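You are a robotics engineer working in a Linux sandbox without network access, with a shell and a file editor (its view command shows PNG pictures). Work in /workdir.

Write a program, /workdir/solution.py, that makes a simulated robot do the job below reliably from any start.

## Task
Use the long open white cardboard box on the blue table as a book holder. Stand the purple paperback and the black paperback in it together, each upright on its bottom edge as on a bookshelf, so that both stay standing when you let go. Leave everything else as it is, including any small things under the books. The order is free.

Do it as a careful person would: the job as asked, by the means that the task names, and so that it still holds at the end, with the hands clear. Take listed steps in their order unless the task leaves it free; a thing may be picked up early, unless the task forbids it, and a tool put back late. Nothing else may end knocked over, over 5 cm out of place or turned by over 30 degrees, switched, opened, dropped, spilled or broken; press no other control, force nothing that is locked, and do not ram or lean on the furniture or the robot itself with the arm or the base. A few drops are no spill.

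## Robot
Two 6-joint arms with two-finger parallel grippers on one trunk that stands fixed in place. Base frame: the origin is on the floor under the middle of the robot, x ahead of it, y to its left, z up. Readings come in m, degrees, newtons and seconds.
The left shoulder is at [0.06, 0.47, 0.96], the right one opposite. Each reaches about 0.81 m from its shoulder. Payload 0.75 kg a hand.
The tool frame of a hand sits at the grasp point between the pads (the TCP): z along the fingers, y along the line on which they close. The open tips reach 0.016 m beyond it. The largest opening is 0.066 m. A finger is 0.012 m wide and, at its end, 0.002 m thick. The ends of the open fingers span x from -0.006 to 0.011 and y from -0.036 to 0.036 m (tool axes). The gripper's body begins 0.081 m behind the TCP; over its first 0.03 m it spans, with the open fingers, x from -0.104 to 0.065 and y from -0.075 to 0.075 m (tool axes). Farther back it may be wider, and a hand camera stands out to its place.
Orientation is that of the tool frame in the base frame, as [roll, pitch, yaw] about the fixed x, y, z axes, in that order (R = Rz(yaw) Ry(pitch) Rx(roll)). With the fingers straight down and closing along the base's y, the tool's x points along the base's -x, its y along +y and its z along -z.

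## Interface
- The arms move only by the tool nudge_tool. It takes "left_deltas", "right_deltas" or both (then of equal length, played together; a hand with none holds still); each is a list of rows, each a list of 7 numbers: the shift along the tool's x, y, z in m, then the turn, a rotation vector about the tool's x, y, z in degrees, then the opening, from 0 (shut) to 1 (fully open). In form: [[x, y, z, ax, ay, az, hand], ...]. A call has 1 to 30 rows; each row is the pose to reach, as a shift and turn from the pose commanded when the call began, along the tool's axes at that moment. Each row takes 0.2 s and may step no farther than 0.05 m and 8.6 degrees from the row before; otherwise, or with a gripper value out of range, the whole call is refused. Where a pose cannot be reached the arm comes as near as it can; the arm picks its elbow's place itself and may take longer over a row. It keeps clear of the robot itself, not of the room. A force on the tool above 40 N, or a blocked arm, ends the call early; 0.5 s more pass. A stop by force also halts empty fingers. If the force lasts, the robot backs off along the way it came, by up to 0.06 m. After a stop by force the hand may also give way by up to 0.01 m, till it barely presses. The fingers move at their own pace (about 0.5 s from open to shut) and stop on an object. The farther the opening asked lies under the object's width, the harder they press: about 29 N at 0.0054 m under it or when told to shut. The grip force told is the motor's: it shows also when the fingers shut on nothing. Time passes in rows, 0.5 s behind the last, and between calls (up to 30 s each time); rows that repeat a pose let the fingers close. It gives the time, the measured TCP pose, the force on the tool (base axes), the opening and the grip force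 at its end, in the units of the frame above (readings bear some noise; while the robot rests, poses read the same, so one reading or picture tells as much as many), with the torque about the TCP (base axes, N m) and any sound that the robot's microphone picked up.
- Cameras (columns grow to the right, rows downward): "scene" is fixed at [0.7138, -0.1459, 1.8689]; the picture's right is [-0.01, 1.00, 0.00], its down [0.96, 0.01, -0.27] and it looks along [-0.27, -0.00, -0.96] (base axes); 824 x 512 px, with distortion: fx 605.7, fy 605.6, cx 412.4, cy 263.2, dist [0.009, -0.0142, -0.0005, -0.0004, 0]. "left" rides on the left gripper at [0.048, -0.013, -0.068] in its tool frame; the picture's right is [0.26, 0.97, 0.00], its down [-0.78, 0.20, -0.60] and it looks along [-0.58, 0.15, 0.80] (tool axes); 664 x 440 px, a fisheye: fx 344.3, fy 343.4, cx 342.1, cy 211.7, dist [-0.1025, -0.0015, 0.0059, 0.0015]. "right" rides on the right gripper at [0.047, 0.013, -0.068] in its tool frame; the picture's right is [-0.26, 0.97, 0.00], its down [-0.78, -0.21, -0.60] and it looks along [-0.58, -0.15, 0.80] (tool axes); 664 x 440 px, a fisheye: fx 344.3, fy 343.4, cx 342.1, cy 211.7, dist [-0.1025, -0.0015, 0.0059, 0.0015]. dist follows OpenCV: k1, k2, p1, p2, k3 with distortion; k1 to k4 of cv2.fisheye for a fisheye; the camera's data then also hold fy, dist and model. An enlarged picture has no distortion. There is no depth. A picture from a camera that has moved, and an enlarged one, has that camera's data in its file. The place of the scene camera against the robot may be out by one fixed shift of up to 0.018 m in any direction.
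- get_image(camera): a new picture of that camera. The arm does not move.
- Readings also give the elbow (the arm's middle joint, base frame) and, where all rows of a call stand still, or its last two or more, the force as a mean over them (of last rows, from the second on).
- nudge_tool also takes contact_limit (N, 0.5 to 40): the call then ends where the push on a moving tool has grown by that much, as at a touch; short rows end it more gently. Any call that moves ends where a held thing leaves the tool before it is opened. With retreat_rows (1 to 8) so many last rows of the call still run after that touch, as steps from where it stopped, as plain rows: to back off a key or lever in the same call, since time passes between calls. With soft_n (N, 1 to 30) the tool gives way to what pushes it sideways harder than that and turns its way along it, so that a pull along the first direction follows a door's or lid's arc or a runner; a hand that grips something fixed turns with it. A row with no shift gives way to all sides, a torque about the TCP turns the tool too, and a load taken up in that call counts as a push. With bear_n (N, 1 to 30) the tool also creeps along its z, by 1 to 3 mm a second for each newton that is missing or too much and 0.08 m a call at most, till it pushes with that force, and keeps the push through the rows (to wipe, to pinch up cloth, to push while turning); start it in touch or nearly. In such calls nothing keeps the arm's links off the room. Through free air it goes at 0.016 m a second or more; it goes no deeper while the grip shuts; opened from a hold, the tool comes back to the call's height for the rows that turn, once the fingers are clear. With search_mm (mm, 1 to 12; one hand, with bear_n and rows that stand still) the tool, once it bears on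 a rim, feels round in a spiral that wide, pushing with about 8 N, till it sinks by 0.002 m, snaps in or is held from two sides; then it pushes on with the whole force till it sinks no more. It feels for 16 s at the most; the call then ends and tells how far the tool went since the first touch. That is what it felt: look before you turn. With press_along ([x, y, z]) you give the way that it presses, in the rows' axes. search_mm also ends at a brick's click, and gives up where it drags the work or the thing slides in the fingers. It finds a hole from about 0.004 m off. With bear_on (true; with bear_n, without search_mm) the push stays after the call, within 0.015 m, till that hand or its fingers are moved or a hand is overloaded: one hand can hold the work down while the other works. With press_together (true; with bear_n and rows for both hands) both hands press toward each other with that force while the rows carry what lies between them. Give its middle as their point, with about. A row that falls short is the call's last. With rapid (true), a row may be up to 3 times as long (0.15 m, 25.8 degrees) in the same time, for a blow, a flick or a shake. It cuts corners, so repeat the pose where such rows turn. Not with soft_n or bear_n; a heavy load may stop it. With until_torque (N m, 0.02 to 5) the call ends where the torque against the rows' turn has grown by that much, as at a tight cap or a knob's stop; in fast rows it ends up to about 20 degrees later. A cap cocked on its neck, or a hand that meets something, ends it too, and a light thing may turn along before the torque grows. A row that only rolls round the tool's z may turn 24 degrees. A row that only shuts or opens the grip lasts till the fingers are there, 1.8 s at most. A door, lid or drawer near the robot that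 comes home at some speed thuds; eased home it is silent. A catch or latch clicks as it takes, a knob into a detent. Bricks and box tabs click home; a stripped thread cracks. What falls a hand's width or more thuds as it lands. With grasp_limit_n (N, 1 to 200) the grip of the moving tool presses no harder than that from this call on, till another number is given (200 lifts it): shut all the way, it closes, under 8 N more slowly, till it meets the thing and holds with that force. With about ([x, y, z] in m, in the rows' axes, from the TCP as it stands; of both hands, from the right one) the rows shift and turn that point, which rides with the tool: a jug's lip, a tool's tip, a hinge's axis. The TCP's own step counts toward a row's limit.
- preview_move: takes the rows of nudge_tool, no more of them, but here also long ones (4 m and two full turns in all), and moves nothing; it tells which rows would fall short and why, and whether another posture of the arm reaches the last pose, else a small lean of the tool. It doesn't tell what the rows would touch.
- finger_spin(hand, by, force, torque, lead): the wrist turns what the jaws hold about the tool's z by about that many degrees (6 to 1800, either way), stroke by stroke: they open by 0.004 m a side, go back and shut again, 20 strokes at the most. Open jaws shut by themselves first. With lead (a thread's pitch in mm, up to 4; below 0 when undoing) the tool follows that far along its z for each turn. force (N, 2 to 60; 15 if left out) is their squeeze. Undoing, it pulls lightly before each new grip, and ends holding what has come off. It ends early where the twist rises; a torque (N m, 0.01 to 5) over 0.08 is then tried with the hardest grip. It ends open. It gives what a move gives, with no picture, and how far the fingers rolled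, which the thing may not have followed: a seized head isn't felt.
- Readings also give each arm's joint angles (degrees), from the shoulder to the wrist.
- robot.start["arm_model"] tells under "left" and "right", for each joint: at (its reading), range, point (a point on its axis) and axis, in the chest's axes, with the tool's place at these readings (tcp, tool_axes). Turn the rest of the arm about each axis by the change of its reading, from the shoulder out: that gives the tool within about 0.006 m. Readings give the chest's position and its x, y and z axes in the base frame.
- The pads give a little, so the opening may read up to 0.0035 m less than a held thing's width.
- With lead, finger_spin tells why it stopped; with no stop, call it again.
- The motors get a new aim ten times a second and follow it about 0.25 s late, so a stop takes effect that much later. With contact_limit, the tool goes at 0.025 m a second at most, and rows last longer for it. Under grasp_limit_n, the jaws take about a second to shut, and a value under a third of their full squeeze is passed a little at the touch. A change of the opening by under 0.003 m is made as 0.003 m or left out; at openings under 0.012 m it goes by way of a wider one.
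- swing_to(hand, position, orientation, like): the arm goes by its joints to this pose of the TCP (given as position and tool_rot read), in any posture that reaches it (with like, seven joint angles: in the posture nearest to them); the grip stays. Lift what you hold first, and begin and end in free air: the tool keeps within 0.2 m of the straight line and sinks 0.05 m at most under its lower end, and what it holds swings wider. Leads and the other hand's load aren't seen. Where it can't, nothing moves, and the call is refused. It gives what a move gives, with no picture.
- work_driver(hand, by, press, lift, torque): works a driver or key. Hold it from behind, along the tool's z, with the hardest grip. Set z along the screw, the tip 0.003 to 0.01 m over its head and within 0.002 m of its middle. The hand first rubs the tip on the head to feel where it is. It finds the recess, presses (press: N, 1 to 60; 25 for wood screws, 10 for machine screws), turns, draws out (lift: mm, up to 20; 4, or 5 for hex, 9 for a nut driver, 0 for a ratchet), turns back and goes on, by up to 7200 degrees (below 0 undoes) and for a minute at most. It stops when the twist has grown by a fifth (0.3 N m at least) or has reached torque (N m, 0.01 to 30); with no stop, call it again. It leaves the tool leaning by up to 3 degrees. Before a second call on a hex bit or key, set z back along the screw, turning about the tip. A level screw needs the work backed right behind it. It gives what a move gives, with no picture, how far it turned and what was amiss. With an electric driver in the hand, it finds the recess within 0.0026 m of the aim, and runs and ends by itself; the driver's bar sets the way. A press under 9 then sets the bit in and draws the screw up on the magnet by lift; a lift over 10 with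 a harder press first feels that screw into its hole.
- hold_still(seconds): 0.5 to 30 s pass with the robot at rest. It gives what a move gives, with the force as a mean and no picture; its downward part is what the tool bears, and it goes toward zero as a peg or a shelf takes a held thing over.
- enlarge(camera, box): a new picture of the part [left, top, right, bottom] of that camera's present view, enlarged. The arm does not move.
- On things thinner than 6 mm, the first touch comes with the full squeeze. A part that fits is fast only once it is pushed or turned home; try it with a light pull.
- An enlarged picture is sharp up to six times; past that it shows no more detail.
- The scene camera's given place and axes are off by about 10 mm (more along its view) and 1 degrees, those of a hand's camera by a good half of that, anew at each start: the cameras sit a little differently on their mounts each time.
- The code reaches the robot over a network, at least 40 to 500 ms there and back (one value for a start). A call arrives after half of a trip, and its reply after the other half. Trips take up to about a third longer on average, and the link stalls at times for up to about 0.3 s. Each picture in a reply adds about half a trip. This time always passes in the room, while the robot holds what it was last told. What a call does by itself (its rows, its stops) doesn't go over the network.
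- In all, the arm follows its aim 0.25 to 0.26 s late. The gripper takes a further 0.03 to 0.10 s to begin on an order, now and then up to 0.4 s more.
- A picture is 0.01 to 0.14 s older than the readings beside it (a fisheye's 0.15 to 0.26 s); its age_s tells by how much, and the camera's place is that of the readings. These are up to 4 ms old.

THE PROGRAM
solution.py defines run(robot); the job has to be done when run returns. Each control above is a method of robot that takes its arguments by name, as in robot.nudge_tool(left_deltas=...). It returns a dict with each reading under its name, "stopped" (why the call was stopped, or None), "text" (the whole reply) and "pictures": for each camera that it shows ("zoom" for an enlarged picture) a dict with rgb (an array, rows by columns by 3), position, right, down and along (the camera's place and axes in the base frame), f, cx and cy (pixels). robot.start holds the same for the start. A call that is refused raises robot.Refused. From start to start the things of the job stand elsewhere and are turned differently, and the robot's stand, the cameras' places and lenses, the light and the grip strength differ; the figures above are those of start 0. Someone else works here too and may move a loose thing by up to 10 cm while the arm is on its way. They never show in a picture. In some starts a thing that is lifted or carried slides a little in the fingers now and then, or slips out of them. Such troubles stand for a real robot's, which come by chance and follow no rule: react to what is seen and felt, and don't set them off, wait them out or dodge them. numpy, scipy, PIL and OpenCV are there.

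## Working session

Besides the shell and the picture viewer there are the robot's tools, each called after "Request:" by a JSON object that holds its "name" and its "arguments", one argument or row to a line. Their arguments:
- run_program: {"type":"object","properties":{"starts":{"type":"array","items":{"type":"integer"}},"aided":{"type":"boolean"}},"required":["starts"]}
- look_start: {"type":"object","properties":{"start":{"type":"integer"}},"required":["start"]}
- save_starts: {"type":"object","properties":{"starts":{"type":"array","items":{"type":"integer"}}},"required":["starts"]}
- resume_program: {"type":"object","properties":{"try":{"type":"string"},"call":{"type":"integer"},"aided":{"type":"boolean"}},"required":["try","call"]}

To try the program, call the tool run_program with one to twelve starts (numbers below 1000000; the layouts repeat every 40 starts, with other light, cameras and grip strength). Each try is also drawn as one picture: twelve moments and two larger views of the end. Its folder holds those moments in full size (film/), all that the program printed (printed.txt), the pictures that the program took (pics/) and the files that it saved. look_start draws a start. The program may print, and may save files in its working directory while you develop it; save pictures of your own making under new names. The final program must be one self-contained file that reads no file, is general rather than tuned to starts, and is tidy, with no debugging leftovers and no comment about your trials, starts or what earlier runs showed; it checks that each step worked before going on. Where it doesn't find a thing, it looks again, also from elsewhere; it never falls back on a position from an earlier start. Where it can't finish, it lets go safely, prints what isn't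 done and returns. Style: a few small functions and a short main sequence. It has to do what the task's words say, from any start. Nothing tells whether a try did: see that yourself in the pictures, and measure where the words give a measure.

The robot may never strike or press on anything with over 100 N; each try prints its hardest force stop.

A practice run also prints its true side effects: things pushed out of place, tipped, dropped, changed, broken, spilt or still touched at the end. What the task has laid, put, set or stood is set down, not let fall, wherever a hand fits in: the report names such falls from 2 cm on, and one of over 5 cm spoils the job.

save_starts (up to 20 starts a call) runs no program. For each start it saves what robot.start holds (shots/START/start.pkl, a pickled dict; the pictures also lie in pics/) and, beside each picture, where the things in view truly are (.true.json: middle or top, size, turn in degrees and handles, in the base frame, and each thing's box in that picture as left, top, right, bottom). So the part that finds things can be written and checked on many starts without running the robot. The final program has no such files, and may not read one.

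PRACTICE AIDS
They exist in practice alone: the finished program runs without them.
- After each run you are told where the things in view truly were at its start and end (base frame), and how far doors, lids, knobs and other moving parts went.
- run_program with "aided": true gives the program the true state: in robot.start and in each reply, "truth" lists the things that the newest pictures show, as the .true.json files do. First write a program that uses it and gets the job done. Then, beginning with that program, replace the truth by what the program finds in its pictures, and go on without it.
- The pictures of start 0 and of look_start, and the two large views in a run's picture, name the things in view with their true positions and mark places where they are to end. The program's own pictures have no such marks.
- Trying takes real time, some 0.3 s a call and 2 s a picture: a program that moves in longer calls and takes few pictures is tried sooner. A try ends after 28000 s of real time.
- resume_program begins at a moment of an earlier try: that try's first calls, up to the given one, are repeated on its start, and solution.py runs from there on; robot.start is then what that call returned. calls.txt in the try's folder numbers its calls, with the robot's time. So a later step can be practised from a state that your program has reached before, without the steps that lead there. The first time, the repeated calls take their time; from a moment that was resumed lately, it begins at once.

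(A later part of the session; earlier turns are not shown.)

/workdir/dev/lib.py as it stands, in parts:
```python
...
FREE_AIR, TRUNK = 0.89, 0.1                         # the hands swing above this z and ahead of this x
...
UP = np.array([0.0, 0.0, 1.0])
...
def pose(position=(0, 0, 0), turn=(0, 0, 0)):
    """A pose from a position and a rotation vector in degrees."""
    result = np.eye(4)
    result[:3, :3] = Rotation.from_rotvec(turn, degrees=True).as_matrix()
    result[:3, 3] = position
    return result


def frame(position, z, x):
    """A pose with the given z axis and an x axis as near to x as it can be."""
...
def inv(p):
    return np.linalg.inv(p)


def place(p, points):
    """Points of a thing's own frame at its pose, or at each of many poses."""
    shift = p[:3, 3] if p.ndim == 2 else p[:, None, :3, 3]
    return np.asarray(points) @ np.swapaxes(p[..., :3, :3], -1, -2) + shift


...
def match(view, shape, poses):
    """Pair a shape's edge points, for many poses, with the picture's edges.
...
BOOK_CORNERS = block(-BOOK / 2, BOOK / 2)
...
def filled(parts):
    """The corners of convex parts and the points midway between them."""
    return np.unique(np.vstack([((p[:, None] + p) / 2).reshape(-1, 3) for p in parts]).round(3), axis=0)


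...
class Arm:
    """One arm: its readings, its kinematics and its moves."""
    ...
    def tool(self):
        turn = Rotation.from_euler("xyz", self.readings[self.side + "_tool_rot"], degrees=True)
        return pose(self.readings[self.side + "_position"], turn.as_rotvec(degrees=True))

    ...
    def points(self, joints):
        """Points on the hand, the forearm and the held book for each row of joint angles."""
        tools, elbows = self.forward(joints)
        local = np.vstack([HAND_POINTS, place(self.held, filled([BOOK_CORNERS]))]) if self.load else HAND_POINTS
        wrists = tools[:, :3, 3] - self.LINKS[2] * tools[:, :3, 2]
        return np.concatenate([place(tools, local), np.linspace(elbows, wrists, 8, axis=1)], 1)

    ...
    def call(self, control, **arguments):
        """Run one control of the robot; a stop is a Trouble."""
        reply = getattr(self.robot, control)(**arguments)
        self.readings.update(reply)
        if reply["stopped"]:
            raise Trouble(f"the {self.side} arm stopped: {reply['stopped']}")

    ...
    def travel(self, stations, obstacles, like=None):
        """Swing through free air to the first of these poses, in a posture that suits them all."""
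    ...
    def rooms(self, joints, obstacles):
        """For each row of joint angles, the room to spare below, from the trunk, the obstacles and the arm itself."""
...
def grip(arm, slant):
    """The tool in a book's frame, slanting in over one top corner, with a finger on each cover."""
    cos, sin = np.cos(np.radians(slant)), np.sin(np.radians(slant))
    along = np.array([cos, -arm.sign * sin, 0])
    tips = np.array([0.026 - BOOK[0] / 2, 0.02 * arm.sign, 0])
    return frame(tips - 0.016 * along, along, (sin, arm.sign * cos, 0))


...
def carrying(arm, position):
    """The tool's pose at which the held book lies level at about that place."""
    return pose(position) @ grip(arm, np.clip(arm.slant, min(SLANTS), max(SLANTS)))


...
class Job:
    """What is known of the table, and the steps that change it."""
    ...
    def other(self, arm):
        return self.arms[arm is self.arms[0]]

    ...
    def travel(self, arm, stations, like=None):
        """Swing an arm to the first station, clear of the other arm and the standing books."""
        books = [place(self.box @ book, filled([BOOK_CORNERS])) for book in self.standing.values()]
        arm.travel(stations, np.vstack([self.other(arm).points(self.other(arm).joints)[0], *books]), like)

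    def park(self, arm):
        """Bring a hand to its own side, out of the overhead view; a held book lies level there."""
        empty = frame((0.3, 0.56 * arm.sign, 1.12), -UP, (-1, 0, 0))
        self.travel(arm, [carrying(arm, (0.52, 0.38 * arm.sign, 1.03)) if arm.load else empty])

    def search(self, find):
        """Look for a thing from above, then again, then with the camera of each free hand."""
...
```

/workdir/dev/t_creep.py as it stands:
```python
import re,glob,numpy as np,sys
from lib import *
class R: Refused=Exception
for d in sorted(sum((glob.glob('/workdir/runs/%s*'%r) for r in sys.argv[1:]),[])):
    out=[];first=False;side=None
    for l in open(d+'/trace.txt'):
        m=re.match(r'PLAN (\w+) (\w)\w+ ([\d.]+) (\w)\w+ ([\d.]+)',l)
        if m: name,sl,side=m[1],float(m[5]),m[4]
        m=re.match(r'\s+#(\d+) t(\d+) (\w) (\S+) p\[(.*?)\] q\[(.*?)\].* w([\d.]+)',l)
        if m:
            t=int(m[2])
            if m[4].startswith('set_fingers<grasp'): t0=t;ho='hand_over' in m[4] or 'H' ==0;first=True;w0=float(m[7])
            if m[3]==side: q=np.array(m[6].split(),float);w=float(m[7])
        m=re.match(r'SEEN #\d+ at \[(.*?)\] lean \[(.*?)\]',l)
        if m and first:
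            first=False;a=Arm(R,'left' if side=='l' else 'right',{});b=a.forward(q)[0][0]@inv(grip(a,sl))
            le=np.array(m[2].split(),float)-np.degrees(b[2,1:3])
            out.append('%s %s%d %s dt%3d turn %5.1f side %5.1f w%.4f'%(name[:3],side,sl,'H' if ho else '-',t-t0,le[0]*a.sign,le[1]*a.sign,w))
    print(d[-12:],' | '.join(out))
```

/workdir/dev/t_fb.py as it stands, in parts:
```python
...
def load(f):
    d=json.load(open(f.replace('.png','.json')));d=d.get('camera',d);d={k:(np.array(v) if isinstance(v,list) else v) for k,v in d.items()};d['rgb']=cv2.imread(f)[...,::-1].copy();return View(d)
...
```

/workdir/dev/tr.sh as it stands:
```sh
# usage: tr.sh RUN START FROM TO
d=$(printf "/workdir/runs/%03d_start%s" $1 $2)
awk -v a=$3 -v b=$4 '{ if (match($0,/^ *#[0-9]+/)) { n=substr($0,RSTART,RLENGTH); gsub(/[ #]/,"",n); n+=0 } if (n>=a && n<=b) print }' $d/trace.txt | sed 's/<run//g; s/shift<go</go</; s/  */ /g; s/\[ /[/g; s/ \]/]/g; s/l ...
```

```bash
cd /workdir/dev; for s in 83 116; do grep -E "set_fingers<grasp|go<take|let_go<hand_over" ../runs/020_start$s/trace.txt | cut -c1-120; echo; done; grep -E "set_fingers<grasp|go<take|let_go<hand_over" ../runs/019_start54/trace.txt | cut -c1-120
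cat > tmp_creep.py <<'EOF'


def run(robot):
    warnings.simplefilter("ignore")
    job=Job(robot)
    arm=[a for a in job.arms if a.width<0.03][0];arm.opening=0.0;arm.load='x';arm.slant=SL;arm.held=inv(grip(arm,SL))
    print('force',robot.start[arm.side+'_gripper_force'])
    def look(tag):
        r=robot.get_image(camera='scene');T=[t for t in r['truth'] if t['name']=='paperback']
        t=min(T,key=lambda t:np.linalg.norm(np.array(t['centre'])-arm.tool[:3,3]))
        print(tag,'t%.0f'%arm.readings['time_s'],(place(inv(arm.tool),np.array(t['centre']))*1000).round(),t['tilt'],'w%.4f'%arm.width,end=' | ')
    def wait(tag,n):
        look(tag)
        for i in range(n): arm.call('hold_still',seconds=15);look('')
        print()
    wait('level',3)
    job.park(job.other(arm))
    for k in range(2):
        job.travel(arm,[carrying(arm,(0.55,0.2*arm.sign,1.03))]);look('side')
        job.travel(arm,[carrying(arm,(0.55,0.0,1.03))]);look('mid')
    print()
    c=arm.held[:3,3]-0.008*UP;a=np.degrees(np.arctan2(c[0],c[2]))
    t=frame((0.5,0.15*arm.sign,1.12),-UP,(-1,0,0))@pose(turn=(0,-a,0))
    job.travel(arm,[t]);wait('hang',3)
    t=pose((0.5,0.15*arm.sign,1.05))@frame((0,0,0),(0,arm.sign,0),-UP)@grip(arm,SL)
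    job.travel(arm,[t]);wait('upright',3)
EOF
(cat lib.py; echo SL=75; cat tmp_creep.py) > ../solution.py
```

```text
   #26 t36 l set_fingers<grasp<take<advance p[0.486 0.354 0.804] q[-10  48 117 106  80 106] F[0 1 2] w0.0220  
   #27 t39 l shift<go<take<advance p[0.487 0.354 0.958] q[-10  20 123 101  74 130] F[  6   1 -12] w0.0216  
   #59 t78 r set_fingers<grasp<hand_over<advance p[ 0.493 -0.064  1.041] q[ 34  21 104 -44 -43 -51] F[-2 -1  0] w0.0216 
   #60 t81 l set_fingers<let_go<hand_over<advance p[0.48  0.032 1.038] q[ 40  23 103 148  42 115] F[-1  2 -3] w0.0528  
   #61 t83 l shift<go<let_go<hand_over p[0.442 0.099 1.032] q[ 35  14 120 146  50 114] F[ 13 -11  -6] w0.0528  
   #62 t84 l set_fingers<let_go<hand_over<advance p[0.442 0.099 1.032] q[ 35  14 120 146  50 113] F[ 12 -10  -5] w0.0658
   #160 t236 r set_fingers<grasp<take<advance p[ 0.498 -0.227  0.802] q[ 18  48 122 -28 -75 -81] F[-8 -2 10] w0.0218  
   #161 t238 r shift<go<take<advance p[ 0.499 -0.226  0.951] q[ 19  18 128 -35 -53 -66] F[ 10   4 -14] w0.0216  

   #33 t40 r set_fingers<grasp<take<advance p[ 0.446 -0.281  0.808] q[  9  44 135 -39 -81 -89] F[ 2 -1 -7] w0.0217  
   #34 t43 r shift<go<take<advance p[ 0.442 -0.282  0.973] q[  9   5 141 -48 -56 -64] F[ -1  -3 -14] w0.0217  
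   #104 t148 l set_fingers<grasp<take<advance p[0.431 0.301 0.808] q[ -2  47 129 -64 -84 -87] F[-4 -1  4] w0.0220  
   #105 t150 l shift<go<take<advance p[0.432 0.301 0.966] q[ -2  13 136 -70 -73 -60] F[  9   1 -14] w0.0217  
   #137 t185 r set_fingers<grasp<hand_over<advance p[ 0.503 -0.051  1.039] q[ 32  26  97 -54 -46 -47] F[6 3 0] w0.0217  
   #138 t188 l set_fingers<let_go<hand_over<advance p[0.478 0.032 1.041] q[ 40  23 103 -31 -42 -66] F[ 2 -2  0] w0.0532 
   #139 t190 l shift<go<let_go<hand_over p[0.44  0.099 1.032] q[ 35  13 121 -32 -50 -67] F[ 10 -10  -6] w0.0532  
   #140 t192 l set_fingers<let_go<hand_over<advance p[0.439 0.1   1.035] q[ 35  13 121 -33 -50 -68] F[ 8 -6 -7] w0.0661 

   #31 t40 r set_fingers<grasp<take<advance p[ 0.53  -0.263  0.806] q[  9  49 115 137  74 102] F[-8 -2  9] w0.0218  
   #32 t42 r shift<go<take<advance p[ 0.529 -0.264  0.956] q[  9  22 121 129  58 122] F[  7   1 -13] w0.0218  
   #117 t162 l set_fingers<grasp<take<advance p[0.516 0.281 0.803] q[  5  49 117 -50 -75 -78] F[-2 -2  4] w0.0218  
   #118 t165 l shift<go<take<advance p[0.517 0.282 0.956] q[  5  20 123 -57 -61 -57] F[ 10   0 -12] w0.0218  
   #144 t196 r set_fingers<grasp<hand_over<advance p[ 0.504 -0.026  1.03 ] q[ 32  31  88 -67 -49 -32] F[11  6  0] w0.022
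   #145 t199 l set_fingers<let_go<hand_over<advance p[0.476 0.031 1.031] q[ 47  22 106   4 -39 -93] F[ 0 -2 -6] w0.0525 
   #146 t201 l shift<go<let_go<hand_over p[0.424 0.088 1.027] q[ 47  12 124   3 -46 -93] F[ 10 -10  -6] w0.0525  
   #147 t202 l set_fingers<let_go<hand_over<advance p[0.423 0.088 1.028] q[ 47  12 124   4 -46 -93] F[ 9 -7 -7] w0.0659 
```

Request:
{"name": "resume_program", "arguments": {
  "try": "runs/020_start83",
  "call": 62,
  "aided": true
}}

```text
start 83: the program ran to its end; ended at 249 s after 40 calls; force stops 0; side effects: paperback is still touched; picture: runs/025_start83/film.png
truly, at the start (base frame, m): paperback middle [0.551, -0.188, 0.799], turned 88.0 degrees; tissue box middle [0.562, 0.077, 0.756], turned -115.0 degrees; paperback middle [0.55, 0.307, 0.799], turned 88.0 degrees; power bank middle [0.55, 0.3, 0.746], turned -180.0 degrees; wallet middle [0.55, 0.3, 0.729], turned 180.0 degrees; back left wheel middle [0.728, 0.249, 0.754], turned to -0.0 degrees (shut 0.0, open 360.0); back left castor middle [0.748, 0.239, 0.754], turned to 2.2 degrees (shut 0.0, open 360.0)
truly, at the end (base frame, m): paperback middle [0.551, -0.188, 0.799], turned 88.0 degrees; tissue box middle [0.562, 0.077, 0.756], turned -115.0 degrees; paperback middle [0.503, -0.133, 1.032], turned -85.0 degrees; soap box middle [0.55, -0.2, 0.737], turned 180.0 degrees
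truly, parts that move: back left wheel turns from 0 (shut) to 360 (open) degrees: -0 at the start, -0 to -0 on the way, -0 at the end; back left castor turns from 0 (shut) to 360 (open) degrees: 2.2 at the start, 2.2 to 2.2 on the way, 2.2 at the end; back right wheel turns from 0 (shut) to 360 (open) degrees: 0 at the start, 0 to 0 on the way, 0 at the end; back right castor turns from 0 (shut) to 360 (open) degrees: -2.2 at the start, -2.2 to -2.2 on the way, -2.2 at the end; lid inner wheel turns from 0 (shut) to 360 (open) degrees: 0 at the start, 0 to 0 on the way, 0 at the end; lid inner castor turns from 0 (shut) to 360 (open) degrees: 1.9 at the start, 1.9 to 1.9 on the way, 1.9 at the end
force 32.8
level t84 [30. -2. 57.] 91 w0.0216 |  t100 [30. -1. 57.] 91 w0.0216 |  t116 [30. -1. 57.] 91 w0.0216 |  t132 [30. -1. 57.] 91 w0.0216 | 
side t141 [32.  5. 62.] 90 w0.0216 | mid t142 [21.  3. 73.] 92 w0.0216 | side t144 [21.  7. 73.] 89 w0.0216 | mid t146 [21.  2. 74.] 92 w0.0216 | 
hang t151 [51.  7. 58.] 16 w0.0216 |  t167 [51.  8. 58.] 15 w0.0216 |  t183 [51.  8. 58.] 15 w0.0216 |  t199 [51.  6. 57.] 15 w0.0216 | 
upright t202 [51. 17. 55.] 10 w0.0216 |  t217 [50. 17. 54.] 10 w0.0216 |  t233 [51. 17. 54.] 10 w0.0216 |  t249 [51. 16. 54.] 10 w0.0216 |
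```

Request:
{"name": "resume_program", "arguments": {
  "try": "runs/020_start116",
  "call": 140,
  "aided": true
}}

```text
start 116: the program ran to its end; ended at 353 s after 40 calls; force stops 0; side effects: paperback is still touched; picture: runs/026_start116/film.png
truly, at the start (base frame, m): paperback middle [0.502, -0.239, 0.802], turned 0.0 degrees; tissue box middle [0.466, -0.078, 0.756], turned 55.0 degrees; paperback middle [0.5, 0.257, 0.799], turned 88.0 degrees; soap box middle [0.5, 0.25, 0.771], turned 180.0 degrees; soap box middle [0.5, -0.25, 0.737], turned -180.0 degrees; power bank middle [0.5, 0.25, 0.746], turned -180.0 degrees; wallet middle [0.5, 0.25, 0.729], turned 180.0 degrees
truly, at the end (base frame, m): paperback middle [0.495, -0.078, 0.812], turned -34.0 degrees; tissue box middle [0.466, -0.078, 0.756], turned 55.0 degrees; paperback middle [0.484, -0.125, 1.022], turned -87.0 degrees; soap box middle [0.5, -0.25, 0.771], turned -180.0 degrees; soap box middle [0.5, -0.25, 0.737], turned -180.0 degrees
truly, parts that move: back left wheel turns from 0 (shut) to 360 (open) degrees: -0 at the start, -0 to -0 on the way, -0 at the end; back left castor turns from 0 (shut) to 360 (open) degrees: 2.2 at the start, 2.2 to 2.2 on the way, 2.2 at the end; back right wheel turns from 0 (shut) to 360 (open) degrees: 0 at the start, 0 to 0 on the way, 0 at the end; back right castor turns from 0 (shut) to 360 (open) degrees: -2.2 at the start, -2.2 to -2.2 on the way, -2.2 at the end
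force 22.8
level t192 [30.  4. 58.] 88 w0.0217 |  t207 [30.  5. 58.] 89 w0.0217 |  t223 [31.  5. 58.] 89 w0.0217 |  t239 [30.  5. 58.] 88 w0.0217 | 
side t247 [33.  9. 61.] 84 w0.0217 | mid t248 [31.  7. 60.] 87 w0.0217 | side t250 [35. 10. 59.] 84 w0.0217 | mid t251 [34.  7. 58.] 86 w0.0217 | 
hang t256 [67. 17. 43.] 23 w0.0217 |  t272 [66. 17. 44.] 23 w0.0217 |  t288 [66. 16. 43.] 23 w0.0217 |  t304 [67. 15. 44.] 23 w0.0217 | 
upright t306 [66. 25. 39.] 1 w0.0217 |  t322 [66. 25. 39.] 1 w0.0217 |  t337 [66. 24. 39.] 1 w0.0217 |  t353 [66. 25. 39.] 1 w0.0217 |
```

```bash
cd /workdir; python3 - <<'EOF'
import json,glob,collections
c=collections.Counter()
for f in glob.glob('shots/*/pics/*.true.json'):
    T=json.load(open(f)); T=T if isinstance(T,list) else T.get('things',T)
    for t in T:
        if t['name'] in('soap box','power bank','wallet','paperback'):
            c[t['name'],tuple(t['size']),round(t['centre'][1]%0.05,3),t['centre'][2],t['yaw']]+=1
for k,v in sorted(c.items()): print(k,v)
EOF
```

```text
('paperback', (0.022, 0.112, 0.178), 0.007, 0.799, 88.0) 120
('paperback', (0.022, 0.112, 0.178), 0.011, 0.799, 110.0) 3
('paperback', (0.022, 0.112, 0.178), 0.011, 0.802, -93.0) 3
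('paperback', (0.022, 0.112, 0.178), 0.011, 0.802, 0.0) 3
('paperback', (0.022, 0.112, 0.178), 0.012, 0.799, 88.0) 111
('power bank', (0.068, 0.14, 0.016), 0.0, 0.746, -180.0) 42
('power bank', (0.068, 0.14, 0.016), 0.05, 0.746, -180.0) 69
('soap box', (0.092, 0.062, 0.034), 0.0, 0.737, -180.0) 15
('soap box', (0.092, 0.062, 0.034), 0.0, 0.737, 180.0) 33
('soap box', (0.092, 0.062, 0.034), 0.0, 0.771, -180.0) 9
('soap box', (0.092, 0.062, 0.034), 0.0, 0.771, 180.0) 18
('soap box', (0.092, 0.062, 0.034), 0.05, 0.771, -180.0) 9
('soap box', (0.092, 0.062, 0.034), 0.05, 0.771, 180.0) 33
('wallet', (0.11, 0.092, 0.018), 0.0, 0.729, -180.0) 9
('wallet', (0.11, 0.092, 0.018), 0.0, 0.729, 180.0) 30
('wallet', (0.11, 0.092, 0.018), 0.05, 0.729, -180.0) 12
('wallet', (0.11, 0.092, 0.018), 0.05, 0.729, 180.0) 51
```

```bash
cd /workdir/dev; sh build.sh; mkdir -p bak5; cp p0_head.py p1_see.py p3_arm.py p4_plan.py p5_job.py bak5/; awk 'length>120{print FILENAME":"FNR": "length}' lib.py
```

```text
1296 ../solution.py
```

Request:
{"name": "run_program", "arguments": {
  "starts": [155,90,91,93,95,96,98,99,100,102,103,144]
}}

```text
start 155: the program ran to its end; ended at 315 s after 212 calls; force stops 0; side effects: none; picture: runs/027_start155/film.png
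truly, at the start (base frame, m): paperback middle [0.551, -0.288, 0.799], turned 88.0 degrees; tissue box middle [0.519, -0.074, 0.756], turned -132.0 degrees; paperback middle [0.55, 0.207, 0.799], turned 88.0 degrees; soap box middle [0.55, 0.2, 0.771], turned 180.0 degrees; power bank middle [0.55, 0.2, 0.746], turned -180.0 degrees; wallet middle [0.55, 0.2, 0.729], turned 180.0 degrees
truly, at the end (base frame, m): paperback middle [0.555, -0.081, 0.812], turned -45.0 degrees; tissue box middle [0.519, -0.074, 0.756], turned -132.0 degrees; paperback middle [0.508, -0.079, 0.812], turned -44.0 degrees
truly, parts that move: back right wheel turns from 0 (shut) to 360 (open) degrees: 0 at the start, 0 to 0 on the way, 0 at the end; back right castor turns from 0 (shut) to 360 (open) degrees: -2.2 at the start, -2.2 to -2.2 on the way, -2.2 at the end; back left wheel turns from 0 (shut) to 360 (open) degrees: -0 at the start, -0 to -0 on the way, -0 at the end; lid inner wheel turns from 0 (shut) to 360 (open) degrees: 0 at the start, 0 to 0 on the way, 0 at the end; lid inner castor turns from 0 (shut) to 360 (open) degrees: 1.9 at the start, 1.9 to 1.9 on the way, 1.9 at the end; back left castor turns from 0 (shut) to 360 (open) degrees: 2.2 at the start, 2.2 to 2.2 on the way, 2.2 at the end
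refused after 140
refused after 162
The purple book stands in the box. The black book stands in the box.

start 90: the program ran to its end; ended at 261 s after 178 calls; force stops 0; side effects: none; picture: runs/027_start90/film.png
truly, at the start (base frame, m): paperback middle [0.551, -0.288, 0.799], turned 88.0 degrees; tissue box middle [0.55, 0.001, 0.756], turned -37.0 degrees; paperback middle [0.55, 0.207, 0.799], turned 88.0 degrees; soap box middle [0.55, 0.2, 0.771], turned 180.0 degrees; power bank middle [0.55, 0.2, 0.746], turned -180.0 degrees; wallet middle [0.55, 0.2, 0.729], turned 180.0 degrees
truly, at the end (base frame, m): paperback middle [0.535, -0.008, 0.812], turned 53.0 degrees; tissue box middle [0.55, 0.001, 0.756], turned -37.0 degrees; paperback middle [0.584, 0.016, 0.812], turned 54.0 degrees
truly, parts that move: back right wheel turns from 0 (shut) to 360 (open) degrees: 0 at the start, 0 to 0 on the way, 0 at the end; back right castor turns from 0 (shut) to 360 (open) degrees: -2.2 at the start, -2.2 to -2.2 on the way, -2.2 at the end; lid inner wheel turns from 0 (shut) to 360 (open) degrees: 0 at the start, 0 to 0 on the way, 0 at the end; lid inner castor turns from 0 (shut) to 360 (open) degrees: 1.9 at the start, 1.9 to 1.9 on the way, 1.9 at the end; back left wheel turns from 0 (shut) to 360 (open) degrees: -0 at the start, -0 to -0 on the way, -0 at the end; back left castor turns from 0 (shut) to 360 (open) degrees: 2.2 at the start, 2.2 to 2.2 on the way, 2.2 at the end
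The purple book stands in the box. The black book stands in the box.

start 91: the program ran to its end; ended at 305 s after 188 calls; force stops 0; side effects: none; picture: runs/027_start91/film.png
truly, at the start (base frame, m): paperback middle [0.501, -0.238, 0.799], turned 88.0 degrees; tissue box middle [0.527, -0.067, 0.756], turned -168.0 degrees; paperback middle [0.5, 0.257, 0.799], turned 88.0 degrees; soap box middle [0.5, 0.25, 0.771], turned 180.0 degrees; power bank middle [0.5, 0.25, 0.746], turned -180.0 degrees; wallet middle [0.5, 0.25, 0.729], turned 180.0 degrees; soap box middle [0.5, -0.25, 0.737], turned 180.0 degrees; back left wheel middle [0.678, 0.199, 0.754], turned to -0.0 degrees (shut 0.0, open 360.0); back left castor middle [0.698, 0.189, 0.754], turned to 2.2 degrees (shut 0.0, open 360.0)
truly, at the end (base frame, m): paperback middle [0.527, -0.05, 0.812], turned -79.0 degrees; tissue box middle [0.527, -0.067, 0.756], turned -168.0 degrees; paperback middle [0.557, -0.096, 0.812], turned -79.0 degrees
truly, parts that move: back left wheel turns from 0 (shut) to 360 (open) degrees: -0 at the start, -0 to -0 on the way, -0 at the end; back left castor turns from 0 (shut) to 360 (open) degrees: 2.2 at the start, 2.2 to 2.2 on the way, 2.2 at the end; back right wheel turns from 0 (shut) to 360 (open) degrees: 0 at the start, 0 to 0 on the way, 0 at the end; back right castor turns from 0 (shut) to 360 (open) degrees: -2.2 at the start, -2.2 to -2.2 on the way, -2.2 at the end; lid inner wheel turns from 0 (shut) to 360 (open) degrees: 0 at the start, 0 to 0 on the way, 0 at the end; lid inner castor turns from 0 (shut) to 360 (open) degrees: 1.9 at the start, 1.9 to 1.9 on the way, 1.9 at the end; lid outer wheel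 turns from 0 (shut) to 360 (open) degrees: -0 at the start, -0 to -0 on the way, -0 at the end
The purple book stands in the box. The black book stands in the box.

start 93: the program ran to its end; ended at 288 s after 150 calls; force stops 0; side effects: none; picture: runs/027_start93/film.png
truly, at the start (base frame, m): paperback middle [0.551, -0.188, 0.799], turned 88.0 degrees; tissue box middle [0.473, 0.022, 0.756], turned 101.0 degrees; paperback middle [0.55, 0.307, 0.799], turned 88.0 degrees; soap box middle [0.55, 0.3, 0.771], turned 180.0 degrees; power bank middle [0.55, 0.3, 0.746], turned -180.0 degrees; wallet middle [0.55, 0.3, 0.729], turned 180.0 degrees
truly, at the end (base frame, m): paperback middle [0.459, 0.007, 0.812], turned 11.0 degrees; tissue box middle [0.473, 0.022, 0.756], turned 102.0 degrees; paperback middle [0.498, 0.039, 0.812], turned 11.0 degrees
truly, parts that move: lid inner wheel turns from 0 (shut) to 360 (open) degrees: 0 at the start, 0 to 0 on the way, 0 at the end; lid inner castor turns from 0 (shut) to 360 (open) degrees: 1.9 at the start, 1.9 to 1.9 on the way, 1.9 at the end; back right wheel turns from 0 (shut) to 360 (open) degrees: 0 at the start, 0 to 0 on the way, 0 at the end; back right castor turns from 0 (shut) to 360 (open) degrees: -2.2 at the start, -2.2 to -2.2 on the way, -2.2 at the end; back left wheel turns from 0 (shut) to 360 (open) degrees: -0 at the start, -0 to -0 on the way, -0 at the end; back left castor turns from 0 (shut) to 360 (open) degrees: 2.2 at the start, 2.2 to 2.2 on the way, 2.2 at the end
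The purple book stands in the box. The black book stands in the box.

start 95: the program ran to its end; ended at 300 s after 188 calls; force stops 0; side effects: none; picture: runs/027_start95/film.png
truly, at the start (base frame, m): paperback middle [0.551, -0.189, 0.799], turned 110.0 degrees; tissue box middle [0.541, -0.006, 0.756], turned 108.0 degrees; paperback middle [0.55, 0.307, 0.799], turned 88.0 degrees; power bank middle [0.55, 0.3, 0.746], turned -180.0 degrees; wallet middle [0.55, 0.3, 0.729], turned 180.0 degrees
truly, at the end (base frame, m): paperback middle [0.57, -0.025, 0.812], turned 18.0 degrees; tissue box middle [0.541, -0.006, 0.756], turned 108.0 degrees; paperback middle [0.517, -0.013, 0.812], turned 17.0 degrees
truly, parts that move: back left wheel turns from 0 (shut) to 360 (open) degrees: -0 at the start, -0 to -0 on the way, -0 at the end; back left castor turns from 0 (shut) to 360 (open) degrees: 2.2 at the start, 2.2 to 2.2 on the way, 2.2 at the end; back right wheel turns from 0 (shut) to 360 (open) degrees: 0 at the start, 0 to 0 on the way, 0 at the end; back right castor turns from 0 (shut) to 360 (open) degrees: -2.2 at the start, -2.2 to -2.2 on the way, -2.2 at the end; lid inner castor turns from 0 (shut) to 360 (open) degrees: 1.9 at the start, 1.9 to 1.9 on the way, 1.9 at the end; lid inner wheel turns from 0 (shut) to 360 (open) degrees: 0 at the start, 0 to 0 on the way, 0 at the end; lid outer wheel turns from 0 (shut) to 360 (open) degrees: -0 at the start, -0 to -0 on the way, -0 at the end
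The purple book stands in the box. The black book stands in the box.

start 96: the program ran to its end; ended at 321 s after 211 calls; force stops 0; side effects: none; picture: runs/027_start96/film.png
truly, at the start (base frame, m): paperback middle [0.551, -0.288, 0.799], turned 88.0 degrees; tissue box middle [0.544, -0.021, 0.756], turned -142.0 degrees; paperback middle [0.55, 0.207, 0.799], turned 88.0 degrees; soap box middle [0.55, 0.2, 0.771], turned 180.0 degrees; power bank middle [0.55, 0.2, 0.746], turned -180.0 degrees; wallet middle [0.55, 0.2, 0.729], turned 180.0 degrees; soap box middle [0.55, -0.3, 0.737], turned 180.0 degrees; back left wheel middle [0.728, 0.149, 0.754], turned to -0.0 degrees (shut 0.0, open 360.0)
truly, at the end (base frame, m): paperback middle [0.576, -0.019, 0.812], turned -50.0 degrees; tissue box middle [0.544, -0.021, 0.756], turned -142.0 degrees; paperback middle [0.519, 0.01, 0.812], turned -51.0 degrees
truly, parts that move: back left wheel turns from 0 (shut) to 360 (open) degrees: -0 at the start, -0 to -0 on the way, -0 at the end; back right wheel turns from 0 (shut) to 360 (open) degrees: 0 at the start, 0 to 0 on the way, 0 at the end; back left castor turns from 0 (shut) to 360 (open) degrees: 2.2 at the start, 2.2 to 2.2 on the way, 2.2 at the end; back right castor turns from 0 (shut) to 360 (open) degrees: -2.2 at the start, -2.2 to -2.2 on the way, -2.2 at the end; lid inner wheel turns from 0 (shut) to 360 (open) degrees: 0 at the start, 0 to 0 on the way, 0 at the end; lid inner castor turns from 0 (shut) to 360 (open) degrees: 1.9 at the start, 1.9 to 1.9 on the way, 1.9 at the end; lid outer wheel turns from 0 (shut) to 360 (open) degrees: -0 at the start, -0 to -0 on the way, -0 at the end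; lid outer castor turns from 0 (shut) to 360 (open) degrees: -2 at the start, -2 to -2 on the way, -2 at the end
refused after 150
The purple book stands in the box. The black book stands in the box.

start 98: the program ran to its end; ended at 224 s after 156 calls; force stops 0; side effects: none; picture: runs/027_start98/film.png
truly, at the start (base frame, m): paperback middle [0.551, -0.238, 0.799], turned 88.0 degrees; tissue box middle [0.547, -0.087, 0.756], turned -26.0 degrees; paperback middle [0.55, 0.257, 0.799], turned 88.0 degrees; power bank middle [0.55, 0.25, 0.746], turned -180.0 degrees; wallet middle [0.55, 0.25, 0.729], turned 180.0 degrees
truly, at the end (base frame, m): paperback middle [0.552, -0.125, 0.812], turned -116.0 degrees; tissue box middle [0.547, -0.087, 0.756], turned -27.0 degrees; paperback middle [0.544, -0.071, 0.812], turned 63.0 degrees
truly, parts that move: back left wheel turns from 0 (shut) to 360 (open) degrees: -0 at the start, -0 to -0 on the way, -0 at the end; back left castor turns from 0 (shut) to 360 (open) degrees: 2.2 at the start, 2.2 to 2.2 on the way, 2.2 at the end; back right wheel turns from 0 (shut) to 360 (open) degrees: 0 at the start, 0 to 0 on the way, 0 at the end; back right castor turns from 0 (shut) to 360 (open) degrees: -2.2 at the start, -2.2 to -2.2 on the way, -2.2 at the end; lid inner wheel turns from 0 (shut) to 360 (open) degrees: 0 at the start, 0 to 0 on the way, 0 at the end; lid inner castor turns from 0 (shut) to 360 (open) degrees: 1.9 at the start, 1.9 to 1.9 on the way, 1.9 at the end
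The purple book stands in the box. The black book stands in the box.

start 99: the program ran to its end; ended at 311 s after 196 calls; force stops 0; side effects: none; picture: runs/027_start99/film.png
truly, at the start (base frame, m): paperback middle [0.551, -0.238, 0.799], turned 88.0 degrees; tissue box middle [0.58, 0.051, 0.756], turned -160.0 degrees; paperback middle [0.55, 0.257, 0.799], turned 88.0 degrees; power bank middle [0.55, 0.25, 0.746], turned -180.0 degrees; wallet middle [0.55, 0.25, 0.729], turned 180.0 degrees
truly, at the end (base frame, m): paperback middle [0.593, 0.033, 0.812], turned -70.0 degrees; tissue box middle [0.58, 0.051, 0.756], turned -160.0 degrees; paperback middle [0.545, 0.075, 0.812], turned -69.0 degrees
truly, parts that move: back right wheel turns from 0 (shut) to 360 (open) degrees: 0 at the start, 0 to 0 on the way, 0 at the end; back right castor turns from 0 (shut) to 360 (open) degrees: -2.2 at the start, -2.2 to -2.2 on the way, -2.2 at the end; back left wheel turns from 0 (shut) to 360 (open) degrees: -0 at the start, -0 to -0 on the way, -0 at the end; lid inner wheel turns from 0 (shut) to 360 (open) degrees: 0 at the start, 0 to 0 on the way, 0 at the end; lid inner castor turns from 0 (shut) to 360 (open) degrees: 1.9 at the start, 1.9 to 1.9 on the way, 1.9 at the end; back left castor turns from 0 (shut) to 360 (open) degrees: 2.2 at the start, 2.2 to 2.2 on the way, 2.2 at the end
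The purple book stands in the box. The black book stands in the box.

start 100: the program ran to its end; ended at 283 s after 178 calls; force stops 0; side effects: none; picture: runs/027_start100/film.png
truly, at the start (base frame, m): paperback middle [0.501, -0.288, 0.799], turned 88.0 degrees; tissue box middle [0.434, -0.087, 0.756], turned 129.0 degrees; paperback middle [0.5, 0.207, 0.799], turned 88.0 degrees; soap box middle [0.5, 0.2, 0.771], turned 180.0 degrees; soap box middle [0.5, -0.3, 0.737], turned 180.0 degrees; power bank middle [0.5, 0.2, 0.746], turned -180.0 degrees; wallet middle [0.5, 0.2, 0.729], turned 180.0 degrees; back left wheel middle [0.678, 0.149, 0.754], turned to -0.0 degrees (shut 0.0, open 360.0)
truly, at the end (base frame, m): paperback middle [0.411, -0.106, 0.812], turned 39.0 degrees; tissue box middle [0.434, -0.087, 0.756], turned 129.0 degrees; paperback middle [0.469, -0.088, 0.812], turned 39.0 degrees
truly, parts that move: back left wheel turns from 0 (shut) to 360 (open) degrees: -0 at the start, -0 to -0 on the way, -0 at the end; back left castor turns from 0 (shut) to 360 (open) degrees: 2.2 at the start, 2.2 to 2.2 on the way, 2.2 at the end; back right wheel turns from 0 (shut) to 360 (open) degrees: 0 at the start, 0 to 0 on the way, 0 at the end; back right castor turns from 0 (shut) to 360 (open) degrees: -2.2 at the start, -2.2 to -2.2 on the way, -2.2 at the end; lid inner wheel turns from 0 (shut) to 360 (open) degrees: 0 at the start, 0 to 0 on the way, 0 at the end; lid inner castor turns from 0 (shut) to 360 (open) degrees: 1.9 at the start, 1.9 to 1.9 on the way, 1.9 at the end
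The purple book stands in the box. The black book stands in the box.

start 102: the program ran to its end; ended at 230 s after 147 calls; force stops 0; side effects: none; picture: runs/027_start102/film.png
truly, at the start (base frame, m): paperback middle [0.551, -0.188, 0.799], turned 88.0 degrees; tissue box middle [0.585, 0.005, 0.756], turned -176.0 degrees; paperback middle [0.55, 0.307, 0.799], turned 88.0 degrees; power bank middle [0.55, 0.3, 0.746], turned -180.0 degrees; wallet middle [0.55, 0.3, 0.729], turned 180.0 degrees; back left wheel middle [0.728, 0.249, 0.754], turned to -0.0 degrees (shut 0.0, open 360.0); back left castor middle [0.748, 0.239, 0.754], turned to 2.2 degrees (shut 0.0, open 360.0)
truly, at the end (base frame, m): paperback middle [0.581, -0.013, 0.812], turned -85.0 degrees; tissue box middle [0.585, 0.005, 0.756], turned -176.0 degrees; paperback middle [0.553, 0.025, 0.812], turned 92.0 degrees
truly, parts that move: back left wheel turns from 0 (shut) to 360 (open) degrees: -0 at the start, -0 to -0 on the way, -0 at the end; back left castor turns from 0 (shut) to 360 (open) degrees: 2.2 at the start, 2.2 to 2.2 on the way, 2.2 at the end; back right wheel turns from 0 (shut) to 360 (open) degrees: 0 at the start, 0 to 0 on the way, 0 at the end; back right castor turns from 0 (shut) to 360 (open) degrees: -2.2 at the start, -2.2 to -2.2 on the way, -2.2 at the end; lid inner wheel turns from 0 (shut) to 360 (open) degrees: 0 at the start, 0 to 0 on the way, 0 at the end; lid inner castor turns from 0 (shut) to 360 (open) degrees: 1.9 at the start, 1.9 to 1.9 on the way, 1.9 at the end
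The purple book stands in the box. The black book stands in the box.

start 103: the program ran to its end; ended at 267 s after 180 calls; force stops 0; side effects: none; picture: runs/027_start103/film.png
truly, at the start (base frame, m): paperback middle [0.551, -0.288, 0.799], turned 88.0 degrees; tissue box middle [0.5, -0.041, 0.756], turned -126.0 degrees; paperback middle [0.55, 0.207, 0.799], turned 88.0 degrees; soap box middle [0.55, 0.2, 0.771], turned 180.0 degrees; power bank middle [0.55, 0.2, 0.746], turned -180.0 degrees; wallet middle [0.55, 0.2, 0.729], turned 180.0 degrees; soap box middle [0.55, -0.3, 0.737], turned 180.0 degrees
truly, at the end (base frame, m): paperback middle [0.53, -0.042, 0.812], turned -36.0 degrees; tissue box middle [0.5, -0.041, 0.756], turned -126.0 degrees; paperback middle [0.48, -0.043, 0.812], turned -37.0 degrees
truly, parts that move: back left wheel turns from 0 (shut) to 360 (open) degrees: -0 at the start, -0 to -0 on the way, -0 at the end; back right wheel turns from 0 (shut) to 360 (open) degrees: 0 at the start, 0 to 0 on the way, 0 at the end; back right castor turns from 0 (shut) to 360 (open) degrees: -2.2 at the start, -2.2 to -2.2 on the way, -2.2 at the end; lid inner wheel turns from 0 (shut) to 360 (open) degrees: 0 at the start, 0 to 0 on the way, 0 at the end; lid inner castor turns from 0 (shut) to 360 (open) degrees: 1.9 at the start, 1.9 to 1.9 on the way, 1.9 at the end; back left castor turns from 0 (shut) to 360 (open) degrees: 2.2 at the start, 2.2 to 2.2 on the way, 2.2 at the end
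The purple book stands in the box. The black book stands in the box.

start 144: the program ran to its end; ended at 351 s after 196 calls; force stops 0; side effects: none; picture: runs/027_start144/film.png
truly, at the start (base frame, m): paperback middle [0.551, -0.238, 0.799], turned 88.0 degrees; tissue box middle [0.553, -0.034, 0.756], turned -66.0 degrees; paperback middle [0.55, 0.257, 0.799], turned 88.0 degrees
truly, at the end (base frame, m): paperback middle [0.536, -0.038, 0.812], turned 23.0 degrees; tissue box middle [0.553, -0.034, 0.756], turned -66.0 degrees; paperback middle [0.593, -0.048, 0.812], turned 25.0 degrees
truly, parts that move: back right wheel turns from 0 (shut) to 360 (open) degrees: 0 at the start, 0 to 0 on the way, 0 at the end; back right castor turns from 0 (shut) to 360 (open) degrees: -2.2 at the start, -2.2 to -2.2 on the way, -2.2 at the end; lid inner wheel turns from 0 (shut) to 360 (open) degrees: 0 at the start, 0 to 0 on the way, 0 at the end; lid inner castor turns from 0 (shut) to 360 (open) degrees: 1.9 at the start, 1.9 to 1.9 on the way, 1.9 at the end; back left wheel turns from 0 (shut) to 360 (open) degrees: -0 at the start, -0 to -0 on the way, -0 at the end; back left castor turns from 0 (shut) to 360 (open) degrees: 2.2 at the start, 2.2 to 2.2 on the way, 2.2 at the end
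The purple book stands in the box. The black book stands in the box.
```

```bash
cd /workdir/dev; python3 t_creep.py 027; grep -l "leant on" ../runs/027*/trace.txt; grep -h "\['" ../runs/027*/trace.txt | sed "s/.*\['//" | cut -c1-60 | sort | uniq -c | sort -rn | head; cat > t_near.py <<'EOF'
import re,glob,sys
from lib import *
class R: Refused=Exception
res=[]
for d in sorted(sum((glob.glob('/workdir/runs/%s*'%r) for r in sys.argv[1:]),[])):
    arms={k[0]:Arm(R,k,{}) for k in('left','right')};sl={};last={};box=None;st=[]
    for l in open(d+'/trace.txt'):
        m=re.match(r'SURVEY box \[(.*?)\] (-?\d+) \{.*\} \{(.*)\}',l)
        if m:
            box=pose(np.array(m[1].split(),float),(0,0,float(m[2])))
            st=[box@frame(np.array(x.split(','),float),(0,1,0),-UP) for x in re.findall(r'\[(.*?)\]',m[3])]
        m=re.match(r'PLAN \w+ (\w)\w+ (\d+) (\w)\w+ (\d+)',l)
        if m: sl[m[3]]=int(m[4]);sl[m[1]]=int(m[2])
        m=re.match(r'\s+#(\d+) t\d+ (\w) (\S+) p\[(.*?)\] q\[(.*?)\].* w([\d.]+)',l)
        if not m: continue
        k=m[2];o='l' if k=='r' else 'r';a=arms[k];q=np.array(m[5].split(),float);a.load=float(m[6])<0.03
        if a.load: a.held=inv(grip(a,sl[k]))
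        qs=np.linspace(last.get(k,q),q,4);last[k]=q
        if o not in last: continue
        ob=cKDTree(arms[o].points(last[o])[0]);r=a.rooms(qs,ob).min(0);P=a.points(qs).reshape(-1,3)
        ds=min([cKDTree(place(b,filled([filled([BOOK_CORNERS])]))).query(P)[0].min() for b in st]+[1])
        res.append((r[0]+FREE_AIR,r[1]+TRUNK,r[2]+0.07,r[3]+0.12,ds,d[-12:],m[1],m[3][:44],a.load))
for i,(name,f) in enumerate([('z swing',lambda r:'swing' in r[7] and 'grasp' not in r[7]),('x',lambda r:1),('other arm',lambda r:not re.search('grasp|let_go|hand_over',r[7])),('own',lambda r:1),('standing',lambda r:not re.search('steer|lower|let_go|go<stand',r[7]))]):
    print(name)
    for r in sorted(filter(f,res),key=lambda r:r[i])[:4]: print('   %.3f'%r[i],*r[5:])
EOF
python3 t_near.py 027
```

```text
027_start100 bla l45 - dt 25 turn  -3.5 side  -1.1 w0.0215 | pur l45 H dt 34 turn  -3.3 side  -2.3 w0.0215
027_start102 pur r60 - dt 26 turn   0.4 side   4.1 w0.0214 | bla l75 - dt 22 turn  -1.1 side   3.0 w0.0216
027_start103 pur r60 - dt 18 turn  -0.8 side  -0.6 w0.0215 | bla r75 H dt 45 turn   1.3 side   2.0 w0.0215
027_start144 bla l60 - dt 24 turn  -1.4 side  -1.8 w0.0217 | pur l60 H dt 39 turn   5.0 side  -1.2 w0.0213
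027_start155 pur r45 - dt 22 turn  -3.7 side   5.7 w0.0217 | bla r75 H dt 58 turn  -3.7 side   6.8 w0.0217
/027_start90 bla l45 - dt 21 turn  -1.8 side  -4.3 w0.0216 | pur l45 H dt 33 turn  -0.7 side  -4.9 w0.0216
/027_start91 bla r60 H dt 34 turn   1.6 side   2.1 w0.0217 | pur r60 - dt 26 turn   1.9 side   3.1 w0.0217
/027_start93 bla l60 - dt 24 turn   7.1 side  -0.3 w0.0216 | pur r60 - dt 28 turn   4.0 side   1.3 w0.0216
/027_start95 pur l60 H dt 33 turn   5.8 side  -0.9 w0.0217 | bla l60 - dt 20 turn   1.2 side  -2.5 w0.0217
/027_start96 pur r45 - dt 26 turn  -1.0 side  -7.1 w0.0216 | bla r45 H dt 42 turn  -2.3 side  -7.1 w0.0216
/027_start98 pur r75 - dt 21 turn   2.8 side   0.2 w0.0218 | bla l60 - dt 22 turn  -1.2 side  -0.1 w0.0218
/027_start99 pur r60 - dt 27 turn  -2.0 side  -0.4 w0.0216 | bla r60 H dt 37 turn  -3.0 side   0.0 w0.0216
z swing
   0.848 /027_start96 152 swing<travel<travel<park True
   0.851 /027_start96 151 swing<travel<travel<park True
   0.859 /027_start96 153 swing<travel<travel<park True
   0.862 027_start144 145 swing<travel<travel<stand True
x
   0.122 027_start102 114 swing<travel<travel<stand True
   0.122 027_start102 115 shift<go<stand<advance True
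   0.130 /027_start91 154 swing<travel<travel<stand True
   0.130 /027_start91 155 shift<go<stand<advance True
other arm
   0.011 /027_start91 63 swing<travel<travel<park False
   0.015 027_start155 135 swing<travel<travel<park False
   0.020 027_start144 130 swing<travel<travel<park False
   0.030 /027_start90 126 swing<travel<travel<park False
own
   0.119 /027_start91 151 swing<travel<travel<stand True
   0.120 /027_start96 42 swing<travel<travel<stand True
   0.120 /027_start96 43 swing<travel<travel<stand True
   0.122 /027_start91 152 swing<travel<travel<stand True
standing
   0.038 /027_start91 139 shift<go<take<advance True
   0.045 027_start155 121 shift<go<grasp<hand_over False
   0.045 027_start155 122 shift<go<grasp<hand_over False
   0.048 027_start103 112 shift<go<grasp<hand_over False
```

```bash
cd /workdir/dev; sh tr.sh 27 96 141 157 150; echo; sh tr.sh 27 91 58 66 150; echo; sh tr.sh 27 155 130 137 150;  sh tr.sh 27 144 142 148 150
```

```text
 #141 t214 r set_fingers<grasp<hand_over<advance p[0.491 -0.066 1.028] q[47 20 108 -161 36 82] F[4 2 2] w0.0221 
 #142 t216 l set_fingers<let_go<hand_over<advance p[0.477 0.031 1.033] q[40 24 103 -32 -42 -65] F[-2 1 -5] w0.0527 
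 #143 t219 l go<let_go<hand_over p[0.44 0.1 1.035] q[35 13 120 -35 -50 -66] F[10 -10 -5] w0.0527 
 #144 t220 l set_fingers<let_go<hand_over<advance p[0.439 0.1 1.036] q[35 13 121 -34 -50 -66] F[10 -7 -4] w0.0657 
 #145 t221 l swing<travel<travel<park p[0.537 0.223 1.012] q[24 9 117 -28 -20 -57] F[-1 0 -10] w0.0657 
 #146 t223 l swing<travel<travel<park p[0.56 0.368 1.02] q[13 2 112 -21 10 -48] F[-1 1 -9] w0.0657 
 #147 t224 l swing<travel<travel<park p[0.51 0.487 1.035] q[2 -4 108 -14 40 -40] F[0 0 -9] w0.0657 
 #148 t226 l swing<travel<travel<park p[0.414 0.551 1.064] q[-9 -11 103 -7 70 -30] F[2 0 -10] w0.0657 
 #149 t227 l swing<travel<travel<park p[0.303 0.561 1.11] q[-20 -17 98 0 100 -21] F[1 -1 -10] w0.0657 
 #150 t229 r swing<travel<travel<park p[0.536 -0.176 0.988] q[35 14 111 -140 16 50] F[15 10 -4] w0.0216 
REFUSED after #150 it found no way there; nothing moved [21. 6. 0. 114. -116. -9. 14.]
 #151 t231 r swing<travel<travel<park p[0.527 -0.196 0.964] q[30 13 110 -130 -1 48] F[5 7 -2] w0.0216 
 #152 t232 r swing<travel<travel<park p[0.509 -0.225 0.984] q[22 7 113 -115 -18 29] F[17 9 0] w0.0216 
 #153 t234 r swing<travel<travel<park p[0.487 -0.258 0.989] q[16 3 118 -107 -28 11] F[17 5 0] w0.0216 
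 #154 t235 r swing<travel<travel<park p[0.466 -0.288 0.987] q[9 0 124 -100 -36 -6] F[18 4 0] w0.0216 
 #155 t236 r swing<travel<travel<park p[0.446 -0.317 0.984] q[2 -2 130 -94 -44 -24] F[17 2 -1] w0.0216 
 #156 t237 r swing<travel<travel<park p[0.433 -0.351 0.988] q[-7 -3 136 -84 -55 -42] F[17 -1 -1] w0.0216 
 #157 t238 r swing<travel<travel<park p[0.445 -0.41 1.026] q[-18 1 139 -70 -73 -52] F[3 0 6] w0.0216 

#58 right 
 fit see_close<grasp 0.93 n312 at [0.541 0.023 1.028] h2.4 lean [3.2 0.6] step [-1. 0. 0.] [0. 0.1 -0.2]
 #59 t85 r set_fingers<grasp<hand_over<advance p[0.473 -0.016 1.027] q[41 24 100 -38 -38 -63] F[-4 -1 0] w0.0222 
 #60 t88 l set_fingers<let_go<hand_over<advance p[0.479 0.033 1.032] q[40 24 103 -32 -42 -66] F[1 -1 -3] w0.0527 
 #61 t90 l go<let_go<hand_over p[0.44 0.101 1.031] q[35 13 121 -34 -50 -67] F[12 -11 -5] w0.0527 
 #62 t91 l set_fingers<let_go<hand_over<advance p[0.44 0.102 1.032] q[35 13 121 -34 -50 -67] F[13 -10 -6] w0.0658 
 #63 t93 l swing<travel<travel<park p[0.537 0.224 1.008] q[24 9 117 -27 -20 -58] F[0 1 -11] w0.0658 
 #64 t94 l swing<travel<travel<park p[0.559 0.368 1.016] q[13 3 113 -23 10 -46] F[1 0 -9] w0.0658 
 #65 t96 l swing<travel<travel<park p[0.509 0.486 1.032] q[2 -4 108 -14 40 -39] F[2 0 -9] w0.0658 
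 #66 t97 l swing<travel<travel<park p[0.415 0.551 1.062] q[-9 -10 103 -7 70 -30] F[3 0 -9] w0.0658 

#130 right 
 fit see_close<grasp 0.90 n312 at [0.562 0.046 1.] h3.7 lean [-1.3 -6.8] step [-1. 0. -2.] [0.4 0.1 -0.]
 #131 t194 r set_fingers<grasp<hand_over<advance p[0.499 0.008 1.009] q[35 35 79 -83 -43 -22] F[-1 -1 1] w0.0224 
 #132 t198 l set_fingers<let_go<hand_over<advance p[0.479 0.032 1.033] q[40 24 103 -32 -42 -65] F[1 1 -3] w0.0528 
 #133 t200 l go<let_go<hand_over p[0.441 0.098 1.027] q[35 14 120 -34 -50 -66] F[14 -11 -6] w0.0528 
 #134 t201 l set_fingers<let_go<hand_over<advance p[0.44 0.098 1.028] q[35 14 120 -34 -50 -66] F[12 -11 -6] w0.0657 
 #135 t203 l swing<travel<travel<park p[0.538 0.222 1.003] q[24 10 117 -27 -20 -58] F[0 1 -11] w0.0657 
 #136 t204 l swing<travel<travel<park p[0.56 0.368 1.013] q[13 3 112 -21 10 -48] F[0 1 -10] w0.0657 
 #137 t206 l swing<travel<travel<park p[0.51 0.486 1.03] q[2 -4 108 -14 40 -39] F[0 -1 -10] w0.0657 
#142 right 
 fit fit_box<__init__ box share 0.75 n212 at [0.555 -0.027 0.714] h-68.3 lean [-3. -1.2] step [10. 9. -4.] [-1.1 3. -1.5]
 #143 t254 l swing<travel<travel<stand p[0.456 0.358 1.] q[-12 11 121 -94 -76 -14] F[-4 0 -8] w0.0217 
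 #144 t256 l swing<travel<travel<stand p[0.463 0.304 1.001] q[-2 10 114 -104 -69 20] F[2 0 -12] w0.0217 
 #145 t257 l swing<travel<travel<stand p[0.469 0.251 1.02] q[8 8 107 -112 -61 52] F[3 1 -11] w0.0217 
 #146 t259 l swing<travel<travel<stand p[0.47 0.195 1.055] q[18 7 99 -122 -54 85] F[3 0 -11] w0.0213 
 #147 t260 l swing<travel<travel<stand p[0.46 0.135 1.108] q[28 5 92 -131 -46 118] F[4 0 -9] w0.0217 
 #148 t262 l go<stand<advance p[0.466 0.105 1.121] q[32 7 90 -128 -39 116] F[-13 9 -6] w0.0213 
```

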